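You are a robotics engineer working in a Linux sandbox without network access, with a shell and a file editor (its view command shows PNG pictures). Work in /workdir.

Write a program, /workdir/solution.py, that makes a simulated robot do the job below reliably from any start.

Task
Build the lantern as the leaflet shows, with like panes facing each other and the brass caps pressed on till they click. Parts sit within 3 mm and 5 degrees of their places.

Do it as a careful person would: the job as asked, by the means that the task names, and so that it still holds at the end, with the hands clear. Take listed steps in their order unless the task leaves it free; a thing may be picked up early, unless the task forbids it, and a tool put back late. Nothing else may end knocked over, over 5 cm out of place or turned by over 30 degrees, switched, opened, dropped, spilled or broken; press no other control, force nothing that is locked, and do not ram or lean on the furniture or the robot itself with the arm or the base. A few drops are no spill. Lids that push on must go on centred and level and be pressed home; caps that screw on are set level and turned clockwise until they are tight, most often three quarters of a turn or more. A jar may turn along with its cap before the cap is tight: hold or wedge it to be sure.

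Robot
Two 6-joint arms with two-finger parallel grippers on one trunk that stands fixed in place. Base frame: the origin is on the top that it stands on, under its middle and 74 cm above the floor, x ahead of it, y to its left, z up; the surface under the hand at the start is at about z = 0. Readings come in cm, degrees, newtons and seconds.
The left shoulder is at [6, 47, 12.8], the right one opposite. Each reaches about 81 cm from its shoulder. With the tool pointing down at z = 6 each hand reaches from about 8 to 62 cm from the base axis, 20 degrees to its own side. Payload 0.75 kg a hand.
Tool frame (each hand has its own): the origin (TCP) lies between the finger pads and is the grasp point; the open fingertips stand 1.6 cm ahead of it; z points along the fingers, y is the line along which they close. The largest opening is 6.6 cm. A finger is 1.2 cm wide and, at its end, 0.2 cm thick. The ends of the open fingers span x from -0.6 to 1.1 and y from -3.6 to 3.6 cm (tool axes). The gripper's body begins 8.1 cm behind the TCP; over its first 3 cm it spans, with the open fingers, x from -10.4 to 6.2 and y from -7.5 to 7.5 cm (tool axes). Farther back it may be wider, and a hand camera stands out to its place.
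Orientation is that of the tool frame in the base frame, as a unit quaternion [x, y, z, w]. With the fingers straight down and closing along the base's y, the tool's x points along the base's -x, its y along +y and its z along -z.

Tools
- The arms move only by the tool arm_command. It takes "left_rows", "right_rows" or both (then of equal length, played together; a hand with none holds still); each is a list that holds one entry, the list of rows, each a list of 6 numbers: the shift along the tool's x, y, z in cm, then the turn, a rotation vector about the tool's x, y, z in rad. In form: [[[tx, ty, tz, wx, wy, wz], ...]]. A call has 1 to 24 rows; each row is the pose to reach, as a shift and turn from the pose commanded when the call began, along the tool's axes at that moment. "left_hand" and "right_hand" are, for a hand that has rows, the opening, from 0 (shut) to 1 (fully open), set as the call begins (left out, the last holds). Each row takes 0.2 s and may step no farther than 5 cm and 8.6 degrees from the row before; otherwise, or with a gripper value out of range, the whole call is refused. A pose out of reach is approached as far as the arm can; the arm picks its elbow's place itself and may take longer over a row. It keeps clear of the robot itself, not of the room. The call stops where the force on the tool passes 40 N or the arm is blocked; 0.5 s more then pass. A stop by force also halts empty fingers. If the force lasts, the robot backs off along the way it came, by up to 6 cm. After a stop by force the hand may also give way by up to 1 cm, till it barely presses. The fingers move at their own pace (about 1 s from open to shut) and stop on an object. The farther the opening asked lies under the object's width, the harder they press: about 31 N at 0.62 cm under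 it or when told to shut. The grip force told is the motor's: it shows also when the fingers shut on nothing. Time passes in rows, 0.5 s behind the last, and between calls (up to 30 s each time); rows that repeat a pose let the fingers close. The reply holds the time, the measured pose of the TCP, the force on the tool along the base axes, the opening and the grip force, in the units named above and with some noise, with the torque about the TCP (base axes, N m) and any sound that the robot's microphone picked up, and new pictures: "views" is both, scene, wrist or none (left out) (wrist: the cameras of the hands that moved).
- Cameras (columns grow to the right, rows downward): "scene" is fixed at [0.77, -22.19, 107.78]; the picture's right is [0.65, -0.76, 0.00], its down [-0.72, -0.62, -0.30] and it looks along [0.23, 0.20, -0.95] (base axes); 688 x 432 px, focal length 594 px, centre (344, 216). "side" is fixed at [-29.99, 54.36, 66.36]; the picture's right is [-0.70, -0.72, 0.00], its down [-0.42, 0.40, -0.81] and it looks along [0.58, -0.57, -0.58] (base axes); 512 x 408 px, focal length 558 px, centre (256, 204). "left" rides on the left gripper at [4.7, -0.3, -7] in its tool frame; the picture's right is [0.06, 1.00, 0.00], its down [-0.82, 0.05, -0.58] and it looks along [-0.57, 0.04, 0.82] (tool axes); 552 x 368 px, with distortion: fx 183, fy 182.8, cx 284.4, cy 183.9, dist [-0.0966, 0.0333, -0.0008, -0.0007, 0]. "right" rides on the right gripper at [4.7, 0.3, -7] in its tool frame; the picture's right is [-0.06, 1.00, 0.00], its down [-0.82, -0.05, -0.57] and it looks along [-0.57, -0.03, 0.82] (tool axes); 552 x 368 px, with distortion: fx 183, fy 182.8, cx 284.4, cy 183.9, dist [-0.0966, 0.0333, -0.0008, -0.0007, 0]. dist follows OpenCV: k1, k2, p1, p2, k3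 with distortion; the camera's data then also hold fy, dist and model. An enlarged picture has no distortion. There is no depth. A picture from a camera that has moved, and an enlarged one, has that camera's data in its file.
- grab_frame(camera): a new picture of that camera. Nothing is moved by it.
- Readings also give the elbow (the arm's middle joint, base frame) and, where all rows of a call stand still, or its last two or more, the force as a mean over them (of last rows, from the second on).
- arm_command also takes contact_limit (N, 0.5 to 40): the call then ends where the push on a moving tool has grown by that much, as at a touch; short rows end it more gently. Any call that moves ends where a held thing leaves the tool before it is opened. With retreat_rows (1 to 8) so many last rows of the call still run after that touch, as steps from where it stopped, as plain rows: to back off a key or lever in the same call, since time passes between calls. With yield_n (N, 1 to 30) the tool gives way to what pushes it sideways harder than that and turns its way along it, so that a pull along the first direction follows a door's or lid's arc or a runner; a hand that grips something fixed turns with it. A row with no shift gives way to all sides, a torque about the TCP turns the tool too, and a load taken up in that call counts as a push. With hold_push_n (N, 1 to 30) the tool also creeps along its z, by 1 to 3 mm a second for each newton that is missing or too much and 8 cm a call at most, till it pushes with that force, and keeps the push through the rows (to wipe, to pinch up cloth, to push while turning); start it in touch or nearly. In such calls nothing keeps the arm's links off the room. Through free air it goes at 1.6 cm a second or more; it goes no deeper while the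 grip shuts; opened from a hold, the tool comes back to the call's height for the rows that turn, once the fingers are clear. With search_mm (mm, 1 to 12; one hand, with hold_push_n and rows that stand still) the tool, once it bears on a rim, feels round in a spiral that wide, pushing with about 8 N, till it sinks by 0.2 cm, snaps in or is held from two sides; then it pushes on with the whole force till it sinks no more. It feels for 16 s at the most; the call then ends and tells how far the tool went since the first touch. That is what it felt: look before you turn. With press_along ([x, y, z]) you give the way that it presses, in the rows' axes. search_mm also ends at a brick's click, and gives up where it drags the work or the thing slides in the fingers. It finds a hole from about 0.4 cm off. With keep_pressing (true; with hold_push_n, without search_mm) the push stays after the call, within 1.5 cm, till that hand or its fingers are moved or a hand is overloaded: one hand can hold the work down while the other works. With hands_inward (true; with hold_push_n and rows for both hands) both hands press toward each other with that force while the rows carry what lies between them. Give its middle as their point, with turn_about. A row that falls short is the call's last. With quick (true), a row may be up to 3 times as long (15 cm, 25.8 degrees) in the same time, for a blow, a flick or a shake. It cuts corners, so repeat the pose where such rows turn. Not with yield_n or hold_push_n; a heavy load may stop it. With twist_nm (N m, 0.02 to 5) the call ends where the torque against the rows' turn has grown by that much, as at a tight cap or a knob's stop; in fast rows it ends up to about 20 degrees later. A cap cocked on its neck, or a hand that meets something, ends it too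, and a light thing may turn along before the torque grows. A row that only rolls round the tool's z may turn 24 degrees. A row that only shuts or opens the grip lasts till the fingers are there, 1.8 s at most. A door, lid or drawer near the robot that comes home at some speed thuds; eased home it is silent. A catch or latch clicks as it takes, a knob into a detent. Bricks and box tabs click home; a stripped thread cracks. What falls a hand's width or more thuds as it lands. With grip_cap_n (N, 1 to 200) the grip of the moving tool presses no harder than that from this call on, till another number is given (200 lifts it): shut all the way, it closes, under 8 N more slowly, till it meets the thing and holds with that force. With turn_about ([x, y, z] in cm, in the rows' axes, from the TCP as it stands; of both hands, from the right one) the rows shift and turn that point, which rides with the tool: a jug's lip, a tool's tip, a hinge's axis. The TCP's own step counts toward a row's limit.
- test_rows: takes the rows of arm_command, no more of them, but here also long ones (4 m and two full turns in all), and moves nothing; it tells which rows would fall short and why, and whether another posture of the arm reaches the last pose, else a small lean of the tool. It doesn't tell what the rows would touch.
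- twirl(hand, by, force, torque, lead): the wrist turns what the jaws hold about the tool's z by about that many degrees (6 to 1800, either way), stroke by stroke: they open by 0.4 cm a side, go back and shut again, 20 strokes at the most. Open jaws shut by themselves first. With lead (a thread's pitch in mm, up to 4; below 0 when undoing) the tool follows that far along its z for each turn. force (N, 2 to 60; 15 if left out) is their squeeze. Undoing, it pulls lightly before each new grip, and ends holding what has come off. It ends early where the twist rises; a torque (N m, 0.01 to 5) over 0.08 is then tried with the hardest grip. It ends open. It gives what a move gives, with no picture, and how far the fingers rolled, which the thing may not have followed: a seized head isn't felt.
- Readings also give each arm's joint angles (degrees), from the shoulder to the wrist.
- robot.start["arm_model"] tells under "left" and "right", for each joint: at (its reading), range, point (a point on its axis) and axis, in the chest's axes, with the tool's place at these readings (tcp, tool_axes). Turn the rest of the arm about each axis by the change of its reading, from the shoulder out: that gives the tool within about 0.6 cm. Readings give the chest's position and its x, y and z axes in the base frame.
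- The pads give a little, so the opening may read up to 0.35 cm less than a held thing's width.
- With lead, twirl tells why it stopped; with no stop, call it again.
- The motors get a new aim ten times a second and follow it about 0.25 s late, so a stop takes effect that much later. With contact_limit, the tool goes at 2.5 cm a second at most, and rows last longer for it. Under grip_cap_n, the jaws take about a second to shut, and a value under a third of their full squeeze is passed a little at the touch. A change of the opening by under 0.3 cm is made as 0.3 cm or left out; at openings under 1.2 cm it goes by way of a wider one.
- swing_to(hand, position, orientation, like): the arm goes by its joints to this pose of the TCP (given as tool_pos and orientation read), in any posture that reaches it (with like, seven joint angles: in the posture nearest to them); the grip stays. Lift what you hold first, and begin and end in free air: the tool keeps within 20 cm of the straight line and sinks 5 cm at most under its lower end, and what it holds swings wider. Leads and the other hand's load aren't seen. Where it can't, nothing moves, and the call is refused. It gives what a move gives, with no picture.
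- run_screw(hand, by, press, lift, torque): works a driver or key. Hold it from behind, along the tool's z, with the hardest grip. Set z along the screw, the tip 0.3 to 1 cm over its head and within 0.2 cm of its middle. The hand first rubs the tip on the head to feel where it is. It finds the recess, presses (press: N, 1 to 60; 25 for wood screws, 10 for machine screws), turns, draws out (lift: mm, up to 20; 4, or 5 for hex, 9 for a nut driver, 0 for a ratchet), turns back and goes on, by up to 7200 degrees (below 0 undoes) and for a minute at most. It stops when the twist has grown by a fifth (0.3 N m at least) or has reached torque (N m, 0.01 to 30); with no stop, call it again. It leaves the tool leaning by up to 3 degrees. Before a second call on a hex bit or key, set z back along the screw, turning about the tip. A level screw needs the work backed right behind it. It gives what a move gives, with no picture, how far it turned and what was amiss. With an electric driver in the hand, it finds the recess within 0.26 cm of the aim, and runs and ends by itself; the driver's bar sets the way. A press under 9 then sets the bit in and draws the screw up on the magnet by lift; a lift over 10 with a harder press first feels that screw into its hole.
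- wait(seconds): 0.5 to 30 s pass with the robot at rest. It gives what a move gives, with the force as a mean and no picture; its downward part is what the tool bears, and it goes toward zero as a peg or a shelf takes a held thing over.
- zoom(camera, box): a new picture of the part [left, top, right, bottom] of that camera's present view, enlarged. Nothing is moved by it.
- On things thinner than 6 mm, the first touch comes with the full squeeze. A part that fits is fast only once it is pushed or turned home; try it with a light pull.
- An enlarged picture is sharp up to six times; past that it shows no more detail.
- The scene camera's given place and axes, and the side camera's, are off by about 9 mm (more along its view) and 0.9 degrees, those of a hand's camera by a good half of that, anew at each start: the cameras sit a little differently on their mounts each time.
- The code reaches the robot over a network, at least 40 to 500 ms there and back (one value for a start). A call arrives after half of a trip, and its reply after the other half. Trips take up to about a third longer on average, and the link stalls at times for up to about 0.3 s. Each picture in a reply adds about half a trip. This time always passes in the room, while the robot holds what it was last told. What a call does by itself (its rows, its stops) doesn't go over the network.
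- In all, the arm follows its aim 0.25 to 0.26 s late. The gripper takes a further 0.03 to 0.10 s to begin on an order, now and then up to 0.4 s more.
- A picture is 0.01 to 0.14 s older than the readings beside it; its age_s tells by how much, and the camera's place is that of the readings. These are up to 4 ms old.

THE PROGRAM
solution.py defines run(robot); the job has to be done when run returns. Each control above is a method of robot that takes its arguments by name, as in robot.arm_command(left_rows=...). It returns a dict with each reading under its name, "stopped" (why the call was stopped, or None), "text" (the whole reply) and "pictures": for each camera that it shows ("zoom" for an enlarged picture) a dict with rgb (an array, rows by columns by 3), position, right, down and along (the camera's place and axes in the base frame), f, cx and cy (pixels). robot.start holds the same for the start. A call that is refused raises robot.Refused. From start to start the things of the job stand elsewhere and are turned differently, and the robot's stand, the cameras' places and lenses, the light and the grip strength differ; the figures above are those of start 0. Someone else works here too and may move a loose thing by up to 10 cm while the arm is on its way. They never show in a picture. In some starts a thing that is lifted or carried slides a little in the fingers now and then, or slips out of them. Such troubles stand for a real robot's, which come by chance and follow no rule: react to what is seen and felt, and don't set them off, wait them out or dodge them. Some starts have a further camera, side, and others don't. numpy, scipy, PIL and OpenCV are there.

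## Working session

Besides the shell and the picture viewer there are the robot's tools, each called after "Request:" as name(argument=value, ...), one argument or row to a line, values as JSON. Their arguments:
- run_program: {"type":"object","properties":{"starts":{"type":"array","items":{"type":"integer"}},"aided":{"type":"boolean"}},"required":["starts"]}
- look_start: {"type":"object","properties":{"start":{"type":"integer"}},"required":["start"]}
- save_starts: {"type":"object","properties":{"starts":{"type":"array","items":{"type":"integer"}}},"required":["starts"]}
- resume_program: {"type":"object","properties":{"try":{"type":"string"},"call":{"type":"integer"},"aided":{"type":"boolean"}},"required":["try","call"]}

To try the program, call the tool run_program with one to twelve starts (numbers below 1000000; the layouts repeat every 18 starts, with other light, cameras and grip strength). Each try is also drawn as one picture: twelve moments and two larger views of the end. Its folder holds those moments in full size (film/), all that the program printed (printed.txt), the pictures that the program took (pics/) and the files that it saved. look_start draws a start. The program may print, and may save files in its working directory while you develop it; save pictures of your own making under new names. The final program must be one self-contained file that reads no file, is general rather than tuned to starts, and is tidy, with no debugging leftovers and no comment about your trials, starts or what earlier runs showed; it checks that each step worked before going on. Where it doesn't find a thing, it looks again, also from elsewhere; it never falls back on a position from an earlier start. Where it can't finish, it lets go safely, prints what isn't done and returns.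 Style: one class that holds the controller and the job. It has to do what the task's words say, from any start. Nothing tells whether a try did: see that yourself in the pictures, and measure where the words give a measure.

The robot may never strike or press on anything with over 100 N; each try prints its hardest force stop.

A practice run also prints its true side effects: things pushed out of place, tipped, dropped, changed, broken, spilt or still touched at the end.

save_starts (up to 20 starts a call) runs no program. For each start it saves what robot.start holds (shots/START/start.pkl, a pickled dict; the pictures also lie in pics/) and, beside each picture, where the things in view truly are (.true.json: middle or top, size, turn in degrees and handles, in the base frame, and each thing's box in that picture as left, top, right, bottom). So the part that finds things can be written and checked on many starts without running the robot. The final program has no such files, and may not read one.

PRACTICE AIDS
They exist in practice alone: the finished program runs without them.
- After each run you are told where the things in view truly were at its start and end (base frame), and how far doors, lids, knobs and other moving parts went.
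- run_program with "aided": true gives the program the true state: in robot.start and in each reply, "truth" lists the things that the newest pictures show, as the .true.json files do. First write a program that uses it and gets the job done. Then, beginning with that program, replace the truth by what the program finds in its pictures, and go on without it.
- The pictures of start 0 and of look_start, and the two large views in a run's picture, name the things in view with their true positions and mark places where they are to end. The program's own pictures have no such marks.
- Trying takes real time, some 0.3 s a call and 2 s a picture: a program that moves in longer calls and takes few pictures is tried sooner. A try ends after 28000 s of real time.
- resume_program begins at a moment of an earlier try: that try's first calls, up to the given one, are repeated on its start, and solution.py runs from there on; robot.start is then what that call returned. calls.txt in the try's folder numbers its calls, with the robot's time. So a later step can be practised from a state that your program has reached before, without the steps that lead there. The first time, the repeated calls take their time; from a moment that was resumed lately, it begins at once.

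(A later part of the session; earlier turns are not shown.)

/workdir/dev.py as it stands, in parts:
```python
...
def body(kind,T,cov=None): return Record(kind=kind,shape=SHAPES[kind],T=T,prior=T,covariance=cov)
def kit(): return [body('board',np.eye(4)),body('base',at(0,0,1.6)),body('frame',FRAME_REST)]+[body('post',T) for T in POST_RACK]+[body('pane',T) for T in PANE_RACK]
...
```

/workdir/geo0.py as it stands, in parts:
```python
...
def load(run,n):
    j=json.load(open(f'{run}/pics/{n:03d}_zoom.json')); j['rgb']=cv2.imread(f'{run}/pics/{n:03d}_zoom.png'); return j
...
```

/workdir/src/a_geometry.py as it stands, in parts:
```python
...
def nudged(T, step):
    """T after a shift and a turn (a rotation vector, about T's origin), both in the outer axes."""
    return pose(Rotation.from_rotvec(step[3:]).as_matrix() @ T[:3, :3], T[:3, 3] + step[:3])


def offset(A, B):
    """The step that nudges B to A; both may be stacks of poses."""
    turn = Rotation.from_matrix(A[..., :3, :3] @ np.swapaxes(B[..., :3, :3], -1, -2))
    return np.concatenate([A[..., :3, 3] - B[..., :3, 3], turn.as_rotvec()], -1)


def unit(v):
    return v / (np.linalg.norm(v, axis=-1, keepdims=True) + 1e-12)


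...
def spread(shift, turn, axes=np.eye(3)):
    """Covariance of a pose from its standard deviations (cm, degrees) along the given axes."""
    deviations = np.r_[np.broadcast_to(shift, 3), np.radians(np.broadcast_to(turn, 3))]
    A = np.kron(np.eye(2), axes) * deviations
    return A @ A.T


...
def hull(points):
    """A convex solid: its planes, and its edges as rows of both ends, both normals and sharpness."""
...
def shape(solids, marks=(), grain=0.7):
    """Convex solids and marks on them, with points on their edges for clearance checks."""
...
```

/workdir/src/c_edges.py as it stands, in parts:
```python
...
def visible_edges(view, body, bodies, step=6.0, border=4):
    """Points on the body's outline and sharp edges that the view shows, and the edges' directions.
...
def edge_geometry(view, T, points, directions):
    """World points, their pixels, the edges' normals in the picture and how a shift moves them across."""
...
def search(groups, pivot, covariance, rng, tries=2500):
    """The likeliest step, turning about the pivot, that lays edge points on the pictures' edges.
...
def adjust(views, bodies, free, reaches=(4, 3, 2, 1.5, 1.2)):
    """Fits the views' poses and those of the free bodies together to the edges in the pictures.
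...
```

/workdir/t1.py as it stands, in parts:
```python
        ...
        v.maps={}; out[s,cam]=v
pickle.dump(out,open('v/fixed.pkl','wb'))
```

View /workdir/v/a.png

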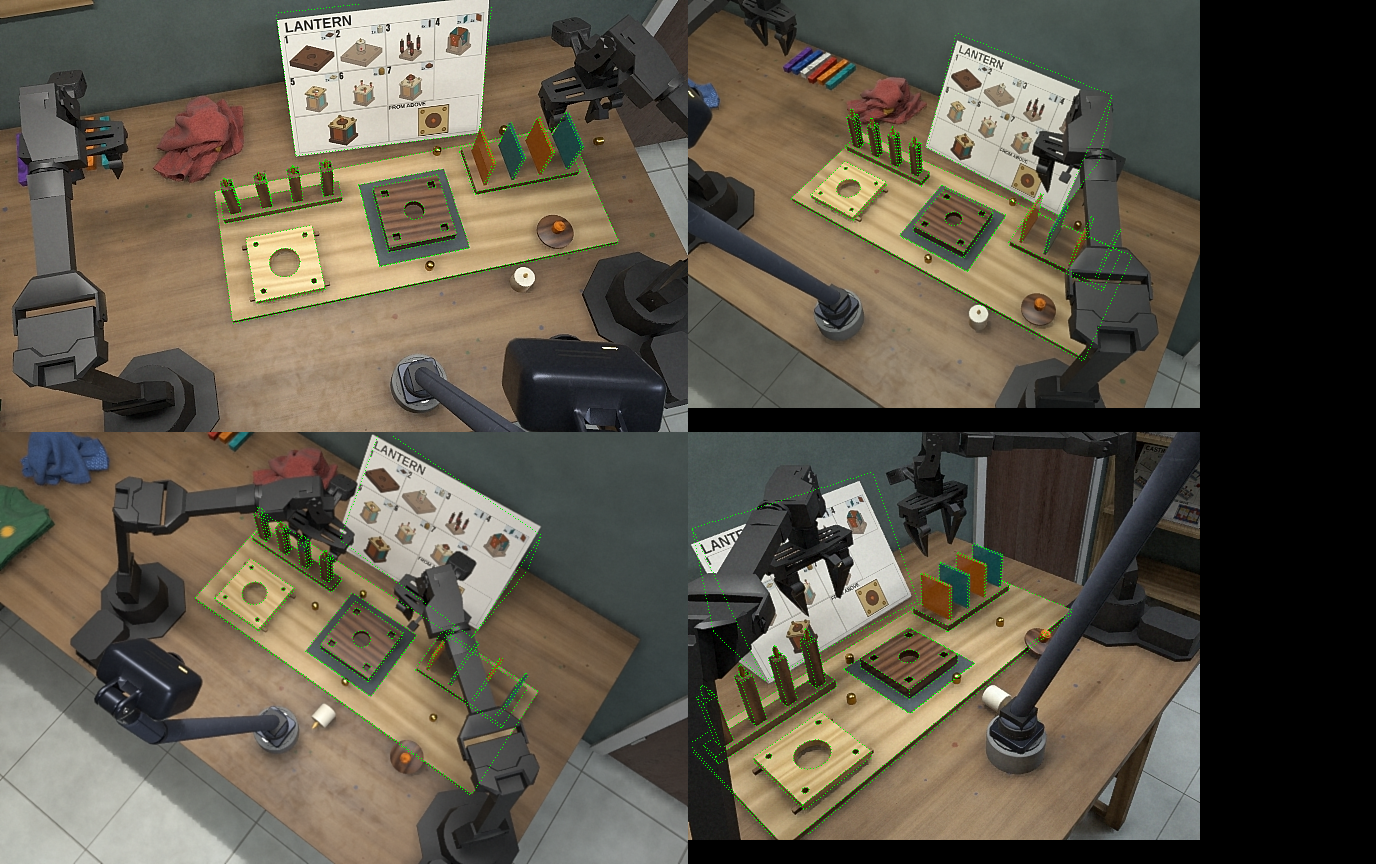

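```bash
cd /workdir; cat > t2.py <<'E'
exec(open('dev.py').read())
from scipy.optimize import least_squares
V=pickle.load(open('v/fixed.pkl','rb'))
def ray(v,uv): return v.T[:3,3],unit(v.T[:3,:3]@np.r_[(np.array(uv)-v.centre)/v.f,1])
def tri(*a):
    A=0;b=0
    for v,uv in a:
        o,d=ray(v,uv); M=np.eye(3)-np.outer(d,d); A=A+M; b=b+M@o
    return np.linalg.solve(A,b)
print(tri((V[3,'scene'],(278,14)),(V[3,'side'],(954-688,39))),tri((V[3,'scene'],(296,155)),(V[3,'side'],(926-688,152))))
print(tri((V[5,'scene'],(541,526-432)),(V[5,'side'],(862-688,482-432))))
# pole: plane through camera & line in each view
def plane(v,a,b):
    o,d=ray(v,a); _,e=ray(v,b); n=unit(np.cross(d,e)); return n,n@o
for s,A,B in((3,((425,388),(480,420)),((838-688,302),(690-688,195))),(5,((270,725-432),(140,745-432)),((1022-688,705-432),(1180-688,440-432)))):
    n1,c1=plane(V[s,'scene'],*A); n2,c2=plane(V[s,'side'],*B); d=unit(np.cross(n1,n2))
    print(s,d,[np.linalg.solve([n1,n2,UP],[c1,c2,z]) for z in(8,30,60)],V[s,'scene'].T[:3,3])
rng=np.random.default_rng(0)
SHAPES['leaflet']=shape([hull([(x,y,z) for x,z in((0,0),(13.5,27.5),(24,0)) for y in(-20.9,20.9)])])
for s in range(18):
    L=body('leaflet',at(19,0,0),spread((3,3,.3),(.2,1.5,5))); B=kit()+[L]; vs=[V[s,'scene'],V[s,'side']]
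    g=[]
    for v in vs:
        v.prior=v.T; v.covariance=spread(.02,.02)
        pts,d=visible_edges(v,L,B,6); w,uv,n,_=edge_geometry(v,L.T,pts,d); g.append((v,w,n))
    L.T=nudged(L.T,search(g,L.T[:3,3],L.covariance,rng)); adjust(vs,B,[L])
    o=offset(L.T,np.eye(4)); print(s,o[:3],np.degrees(o[3:]),'%.2f'%L.match,L.count)
    for v in vs: v.maps={}
E
python3 t2.py
```

```text
[33.9  20.38 28.3 ] [20.86 21.45 -1.6 ]
[ 34.81 -20.34  26.45]
3 [ 0.27  0.01 -0.96] [array([-33.  ,  10.46,   8.  ]), array([-39.25,  10.26,  30.  ]), array([-47.78,   9.99,  60.  ])] [-48.75  25.29 114.21]
5 [-0.28 -0.06  0.96] [array([-27.6 ,   1.85,   8.  ]), array([-34.15,   0.38,  30.  ]), array([-43.09,  -1.63,  60.  ])] [-44.36 -26.95 133.37]
0 [17.18 -4.13  0.2 ] [0.01 2.18 1.11] 0.49 238
1 [19.48 -2.5  -0.02] [0.01 2.46 0.37] 0.63 236
2 [18.52 -0.67 -0.  ] [ 0.05  3.79 -4.76] 0.58 244
3 [18.9   0.49  0.06] [-0.02  1.46 -3.65] 0.71 210
4 [18.16 -2.92  0.08] [0.   3.41 4.59] 0.60 216
5 [19.43  0.33  0.16] [0.04 2.42 1.85] 0.51 246
6 [18.63  3.22  0.02] [0.15 3.55 4.56] 0.64 242
7 [17.64  1.83 -0.27] [-0.17  2.55 -2.33] 0.44 197
8 [20.3  -0.69  0.04] [0.01 3.03 0.48] 0.66 185
9 [19.28 -0.3   0.35] [ 0.1   1.62 -1.79] 0.51 207
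10 [16.7   3.39 -0.05] [-0.14  3.36  0.22] 0.60 247
11 [19.7   2.34  0.05] [0.02 0.07 1.37] 0.58 129
12 [18.72 -2.45  0.12] [ 0.02  1.85 -2.77] 0.57 213
13 [16.45  1.42  0.12] [0.17 3.18 0.33] 0.47 245
14 [18.25 -4.14  0.15] [-0.12  2.06  2.31] 0.69 175
15 [19.29  3.05  0.26] [-0.06  2.92  0.57] 0.47 205
16 [19.39  3.15  0.27] [-0.06  1.49  0.92] 0.67 185
17 [17.6  -3.25  0.38] [-0.06  1.89  1.65] 0.48 266
```

```bash
cd /workdir; for r in 004 005 006; do wc -l runs/${r}_start0/printed.txt; tail -25 runs/${r}_start0/solution.py | head -3; done; cat ex4.py; python3 - <<'E'
import pickle,numpy as np
np.set_printoptions(precision=2,suppress=True,linewidth=200)
import glob
for r in ('004','005','006'):
    try: L=pickle.load(open(f'runs/{r}_start0/log.pkl','rb'))
    except Exception as e: print(e); continue
    tags=[e['tag'] for e in L]
    if 'j4' not in tags: continue
    q0=None
    for e in L[2:]:
        if q0 is None: q0=e['cmd']['left']
        print(e['tag'],e['cmd']['left']-q0,e['q']['left']-q0)
E
```

```text
107 runs/004_start0/printed.txt
        r=s.r.zoom(camera=cam,box=box); s.rec(tag,r); s.log[-1]['cam']=cam; s.log[-1]['box']=box
        return r['pictures']['zoom']
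    def grab(s,cam,tag='grab'):
85 runs/005_start0/printed.txt
        Q+=[q]*hold
        for i in range(0,len(Q),24): r=s.qs(h,Q[i:i+24],tag,**kw)
        return r
27 runs/006_start0/printed.txt
        aim(e,'left',[37,13.5,9],1.5,'held')
        tgo(e,'left',[37,13.5,22],DOWN,fix=0)
        aim(e,'left',[37,13.5,18],1.5,'held')
def run(robot):
    e=Ex(robot)
    e.show=lambda *a:None
    rng=np.random.default_rng(int(abs(robot.start['left_tool_pos'][1])*100))
    t0=time.time()
    try:
        for h,sg in(('left',1),('right',-1)):
            p=e.pose(h)[:3,3]; e.swing(h,[26,sg*36,28],DOWN)
        for h,sg in(('left',1),('right',-1)):
            for p,R in (([24,sg*26,24],DOWN),([24,sg*4,21],DOWN),([26,-sg*8,23],tool(-90*sg,45))):
                e.swing(h,p,R)
                q0=e.cmd[h].copy()
                for k in range(16):
                    q=q0+rng.uniform(-1,1,6)*[.8,2.2,1.5,1,1,1]
                    if k%2: e.qs(h,[q],tag='plain')
                    else: e.qs(h,[q+[0,0,0,0,0,1],q],tag='wig')
            e.swing(h,[26,sg*36,28],DOWN)
    finally: e.save()
    print(t0,time.time())
swing [0. 0. 0. 0. 0. 0.] [-0.27  2.39 -0.41  0.19  0.46 -0.53]
null [0. 0. 0. 0. 0. 0.] [-0.23  2.34 -0.32  0.16  0.39 -0.45]
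null [0. 0. 0. 0. 0. 0.] [-0.22  2.3  -0.28  0.16  0.39 -0.45]
null [0. 0. 0. 0. 0. 0.] [-0.22  2.29 -0.27  0.17  0.4  -0.45]
null [0. 0. 0. 0. 0. 0.] [-0.19  2.24 -0.19  0.18  0.4  -0.44]
null [0. 0. 0. 0. 0. 0.] [-0.19  2.21 -0.15  0.18  0.4  -0.44]
null [0. 0. 0. 0. 0. 0.] [-0.18  2.2  -0.15  0.18  0.4  -0.44]
j0 [1. 0. 0. 0. 0. 0.] [ 0.69  2.17 -0.09  0.14 -0.01 -0.04]
j0 [1.05 0.   0.   0.   0.   0.  ] [ 0.82  2.12 -0.02  0.15 -0.02  0.07]
j0 [1.1 0.  0.  0.  0.  0. ] [ 0.84  2.09 -0.    0.14 -0.   -0.14]
j0 [1.15 0.   0.   0.   0.   0.  ] [ 0.91  2.05  0.01  0.14 -0.   -0.15]
j0 [1.2 0.  0.  0.  0.  0. ] [ 0.91  2.05 -0.04  0.18  0.05 -0.15]
j0 [1.25 0.   0.   0.   0.   0.  ] [ 0.92  2.03 -0.04  0.18  0.04 -0.18]
j0 [1.3 0.  0.  0.  0.  0. ] [ 0.93  1.96  0.03  0.19  0.   -0.18]
j0 [1.35 0.   0.   0.   0.   0.  ] [ 1.02  1.95  0.04  0.19  0.01 -0.15]
j0 [1.4 0.  0.  0.  0.  0. ] [ 1.04  1.94  0.04  0.2   0.02 -0.15]
j0 [1.45 0.   0.   0.   0.   0.  ] [ 1.15  1.93  0.04  0.21  0.03 -0.04]
j0 [1.5 0.  0.  0.  0.  0. ] [ 1.18  1.87  0.11  0.19 -0.01 -0.03]
j0 [1.55 0.   0.   0.   0.   0.  ] [ 1.19  1.86  0.11  0.19 -0.   -0.03]
j0 [1.6 0.  0.  0.  0.  0. ] [ 1.37  1.84  0.13  0.2   0.05 -0.05]
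j0 [1.65 0.   0.   0.   0.   0.  ] [ 1.53  1.81  0.13  0.19  0.03 -0.07]
j0 [1.7 0.  0.  0.  0.  0. ] [ 1.53  1.78  0.19  0.19  0.02 -0.07]
j0 [1.75 0.   0.   0.   0.   0.  ] [ 1.65  1.79  0.23  0.2  -0.01 -0.07]
j0 [1.8 0.  0.  0.  0.  0. ] [ 1.65  1.75  0.29  0.2  -0.03 -0.07]
j0 [1.85 0.   0.   0.   0.   0.  ] [ 1.67  1.75  0.3   0.21 -0.03 -0.06]
j0 [1.9 0.  0.  0.  0.  0. ] [ 1.66  1.73  0.33  0.21 -0.08 -0.07]
j0 [1.95 0.   0.   0.   0.   0.  ] [ 1.74  1.69  0.33  0.21 -0.09 -0.04]
j0 [2. 0. 0. 0. 0. 0.] [ 1.75  1.68  0.33  0.21 -0.08 -0.04]
j0 [2. 0. 0. 0. 0. 0.] [ 1.75  1.67  0.33  0.21 -0.08 -0.04]
j0 [2. 0. 0. 0. 0. 0.] [ 1.75  1.67  0.33  0.21 -0.08 -0.04]
j0 [2. 0. 0. 0. 0. 0.] [ 1.76  1.63  0.37  0.21 -0.1  -0.04]
j0 [2. 0. 0. 0. 0. 0.] [ 1.77  1.59  0.39  0.22 -0.1  -0.04]
j5 [2. 0. 0. 0. 0. 2.] [ 1.95  1.57  0.42 -0.06 -0.1   1.74]
j5 [2.  0.  0.  0.  0.  2.1] [ 1.94  1.56  0.42  0.   -0.09  1.73]
j5 [2.  0.  0.  0.  0.  2.2] [ 1.93  1.55  0.4  -0.   -0.09  1.73]
j5 [2.  0.  0.  0.  0.  2.3] [ 1.95  1.54  0.4  -0.03 -0.09  2.23]
j5 [2.  0.  0.  0.  0.  2.4] [ 1.96  1.52  0.4  -0.02 -0.11  2.23]
j5 [2.  0.  0.  0.  0.  2.5] [ 1.95  1.5   0.41 -0.02 -0.13  2.23]
j5 [2.  0.  0.  0.  0.  2.6] [ 1.95  1.5   0.42 -0.02 -0.12  2.23]
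j5 [2.  0.  0.  0.  0.  2.7] [ 1.95  1.48  0.42 -0.02 -0.11  2.23]
j5 [2.  0.  0.  0.  0.  2.8] [ 1.94  1.46  0.47 -0.   -0.14  2.69]
j5 [2.  0.  0.  0.  0.  2.9] [ 1.96  1.45  0.47 -0.01 -0.13  2.66]
j5 [2. 0. 0. 0. 0. 3.] [ 1.96  1.41  0.52 -0.01 -0.21  2.76]
j5 [2.  0.  0.  0.  0.  3.1] [ 2.    1.39  0.54 -0.02 -0.18  3.06]
j5 [2.  0.  0.  0.  0.  3.2] [ 2.    1.39  0.51 -0.02 -0.12  3.06]
j1 [2.  2.  0.  0.  0.  3.2] [ 2.01  1.88  0.55 -0.02 -0.25  3.13]
j1 [2.   2.05 0.   0.   0.   3.2 ] [ 2.02  2.07  0.63  0.01 -0.3   3.13]
j1 [2.  2.1 0.  0.  0.  3.2] [ 2.03  2.13  0.62  0.   -0.27  3.14]
j1 [2.   2.15 0.   0.   0.   3.2 ] [ 2.04  2.23  0.62 -0.   -0.27  3.14]
j1 [2.  2.2 0.  0.  0.  3.2] [ 2.05  2.24  0.64  0.   -0.27  3.14]
j1 [2.   2.25 0.   0.   0.   3.2 ] [ 2.04  2.25  0.69  0.03 -0.28  3.14]
j1 [2.  2.3 0.  0.  0.  3.2] [ 2.03  2.26  0.71 -0.01 -0.4   3.14]
j1 [2.   2.35 0.   0.   0.   3.2 ] [ 2.    2.52  0.68  0.   -0.39  3.13]
j1 [2.  2.4 0.  0.  0.  3.2] [ 2.05  2.66  0.71 -0.03 -0.38  3.14]
j1 [2.   2.45 0.   0.   0.   3.2 ] [ 2.05  2.68  0.71 -0.04 -0.39  3.14]
j1 [2.  2.5 0.  0.  0.  3.2] [ 2.04  2.67  0.71 -0.04 -0.39  3.14]
j1 [2.   2.55 0.   0.   0.   3.2 ] [ 2.02  2.76  0.71 -0.02 -0.37  3.13]
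j1 [2.  2.6 0.  0.  0.  3.2] [ 2.02  2.8   0.63 -0.02 -0.22  3.13]
j1 [2.   2.65 0.   0.   0.   3.2 ] [ 2.04  2.96  0.61 -0.03 -0.19  3.14]
j1 [2.  2.7 0.  0.  0.  3.2] [ 2.04  2.98  0.56 -0.02 -0.19  3.14]
j1 [2.   2.75 0.   0.   0.   3.2 ] [ 2.04  2.98  0.55 -0.02 -0.2   3.14]
j4 [2.   2.75 0.   0.   2.   3.2 ] [2.04 3.09 0.51 0.03 1.59 3.15]
j4 [2.   2.75 0.   0.   2.1  3.2 ] [2.04 3.13 0.48 0.03 1.7  3.15]
j4 [2.   2.75 0.   0.   2.2  3.2 ] [2.04 3.15 0.44 0.03 1.73 3.15]
j4 [2.   2.75 0.   0.   2.3  3.2 ] [2.05 3.14 0.5  0.02 1.73 3.15]
j4 [2.   2.75 0.   0.   2.4  3.2 ] [2.05 3.15 0.52 0.02 1.72 3.15]
j4 [2.   2.75 0.   0.   2.5  3.2 ] [2.06 3.17 0.51 0.02 1.82 3.16]
j4 [2.   2.75 0.   0.   2.6  3.2 ] [2.08 3.19 0.53 0.01 2.5  3.16]
j4 [2.   2.75 0.   0.   2.7  3.2 ] [2.07 3.19 0.51 0.01 2.5  3.16]
j4 [2.   2.75 0.   0.   2.8  3.2 ] [2.07 3.19 0.51 0.   2.49 3.16]
j4 [2.   2.75 0.   0.   2.9  3.2 ] [2.07 3.25 0.43 0.   2.53 3.16]
j4 [2.   2.75 0.   0.   3.   3.2 ] [2.07 3.25 0.44 0.   2.54 3.16]
j4 [2.   2.75 0.   0.   3.1  3.2 ] [2.05 3.26 0.44 0.02 2.71 3.15]
j4 [2.   2.75 0.   0.   3.2  3.2 ] [ 2.01  3.27  0.4  -0.    2.8   3.14]
slow [2.05 2.75 0.   0.   3.2  3.2 ] [2.02 3.26 0.4  0.   2.8  3.14]
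slow [2.1  2.75 0.   0.   3.2  3.2 ] [2.03 3.28 0.41 0.01 2.79 3.14]
slow [2.15 2.75 0.   0.   3.2  3.2 ] [2.13 3.33 0.4  0.   2.82 3.25]
slow [2.2  2.75 0.   0.   3.2  3.2 ] [ 2.16  3.35  0.4  -0.02  2.81  3.26]
slow [2.25 2.75 0.   0.   3.2  3.2 ] [ 2.23  3.39  0.3  -0.04  2.98  3.35]
slow [2.3  2.75 0.   0.   3.2  3.2 ] [ 2.24  3.45  0.22 -0.04  3.01  3.35]
slow [2.35 2.75 0.   0.   3.2  3.2 ] [ 2.26  3.45  0.29 -0.04  2.98  3.32]
slow [2.4  2.75 0.   0.   3.2  3.2 ] [ 2.36  3.47  0.29 -0.02  2.96  3.46]
slow [2.45 2.75 0.   0.   3.2  3.2 ] [ 2.39  3.48  0.33 -0.01  2.94  3.47]
slow [2.5  2.75 0.   0.   3.2  3.2 ] [2.45 3.46 0.35 0.06 2.95 3.13]
```

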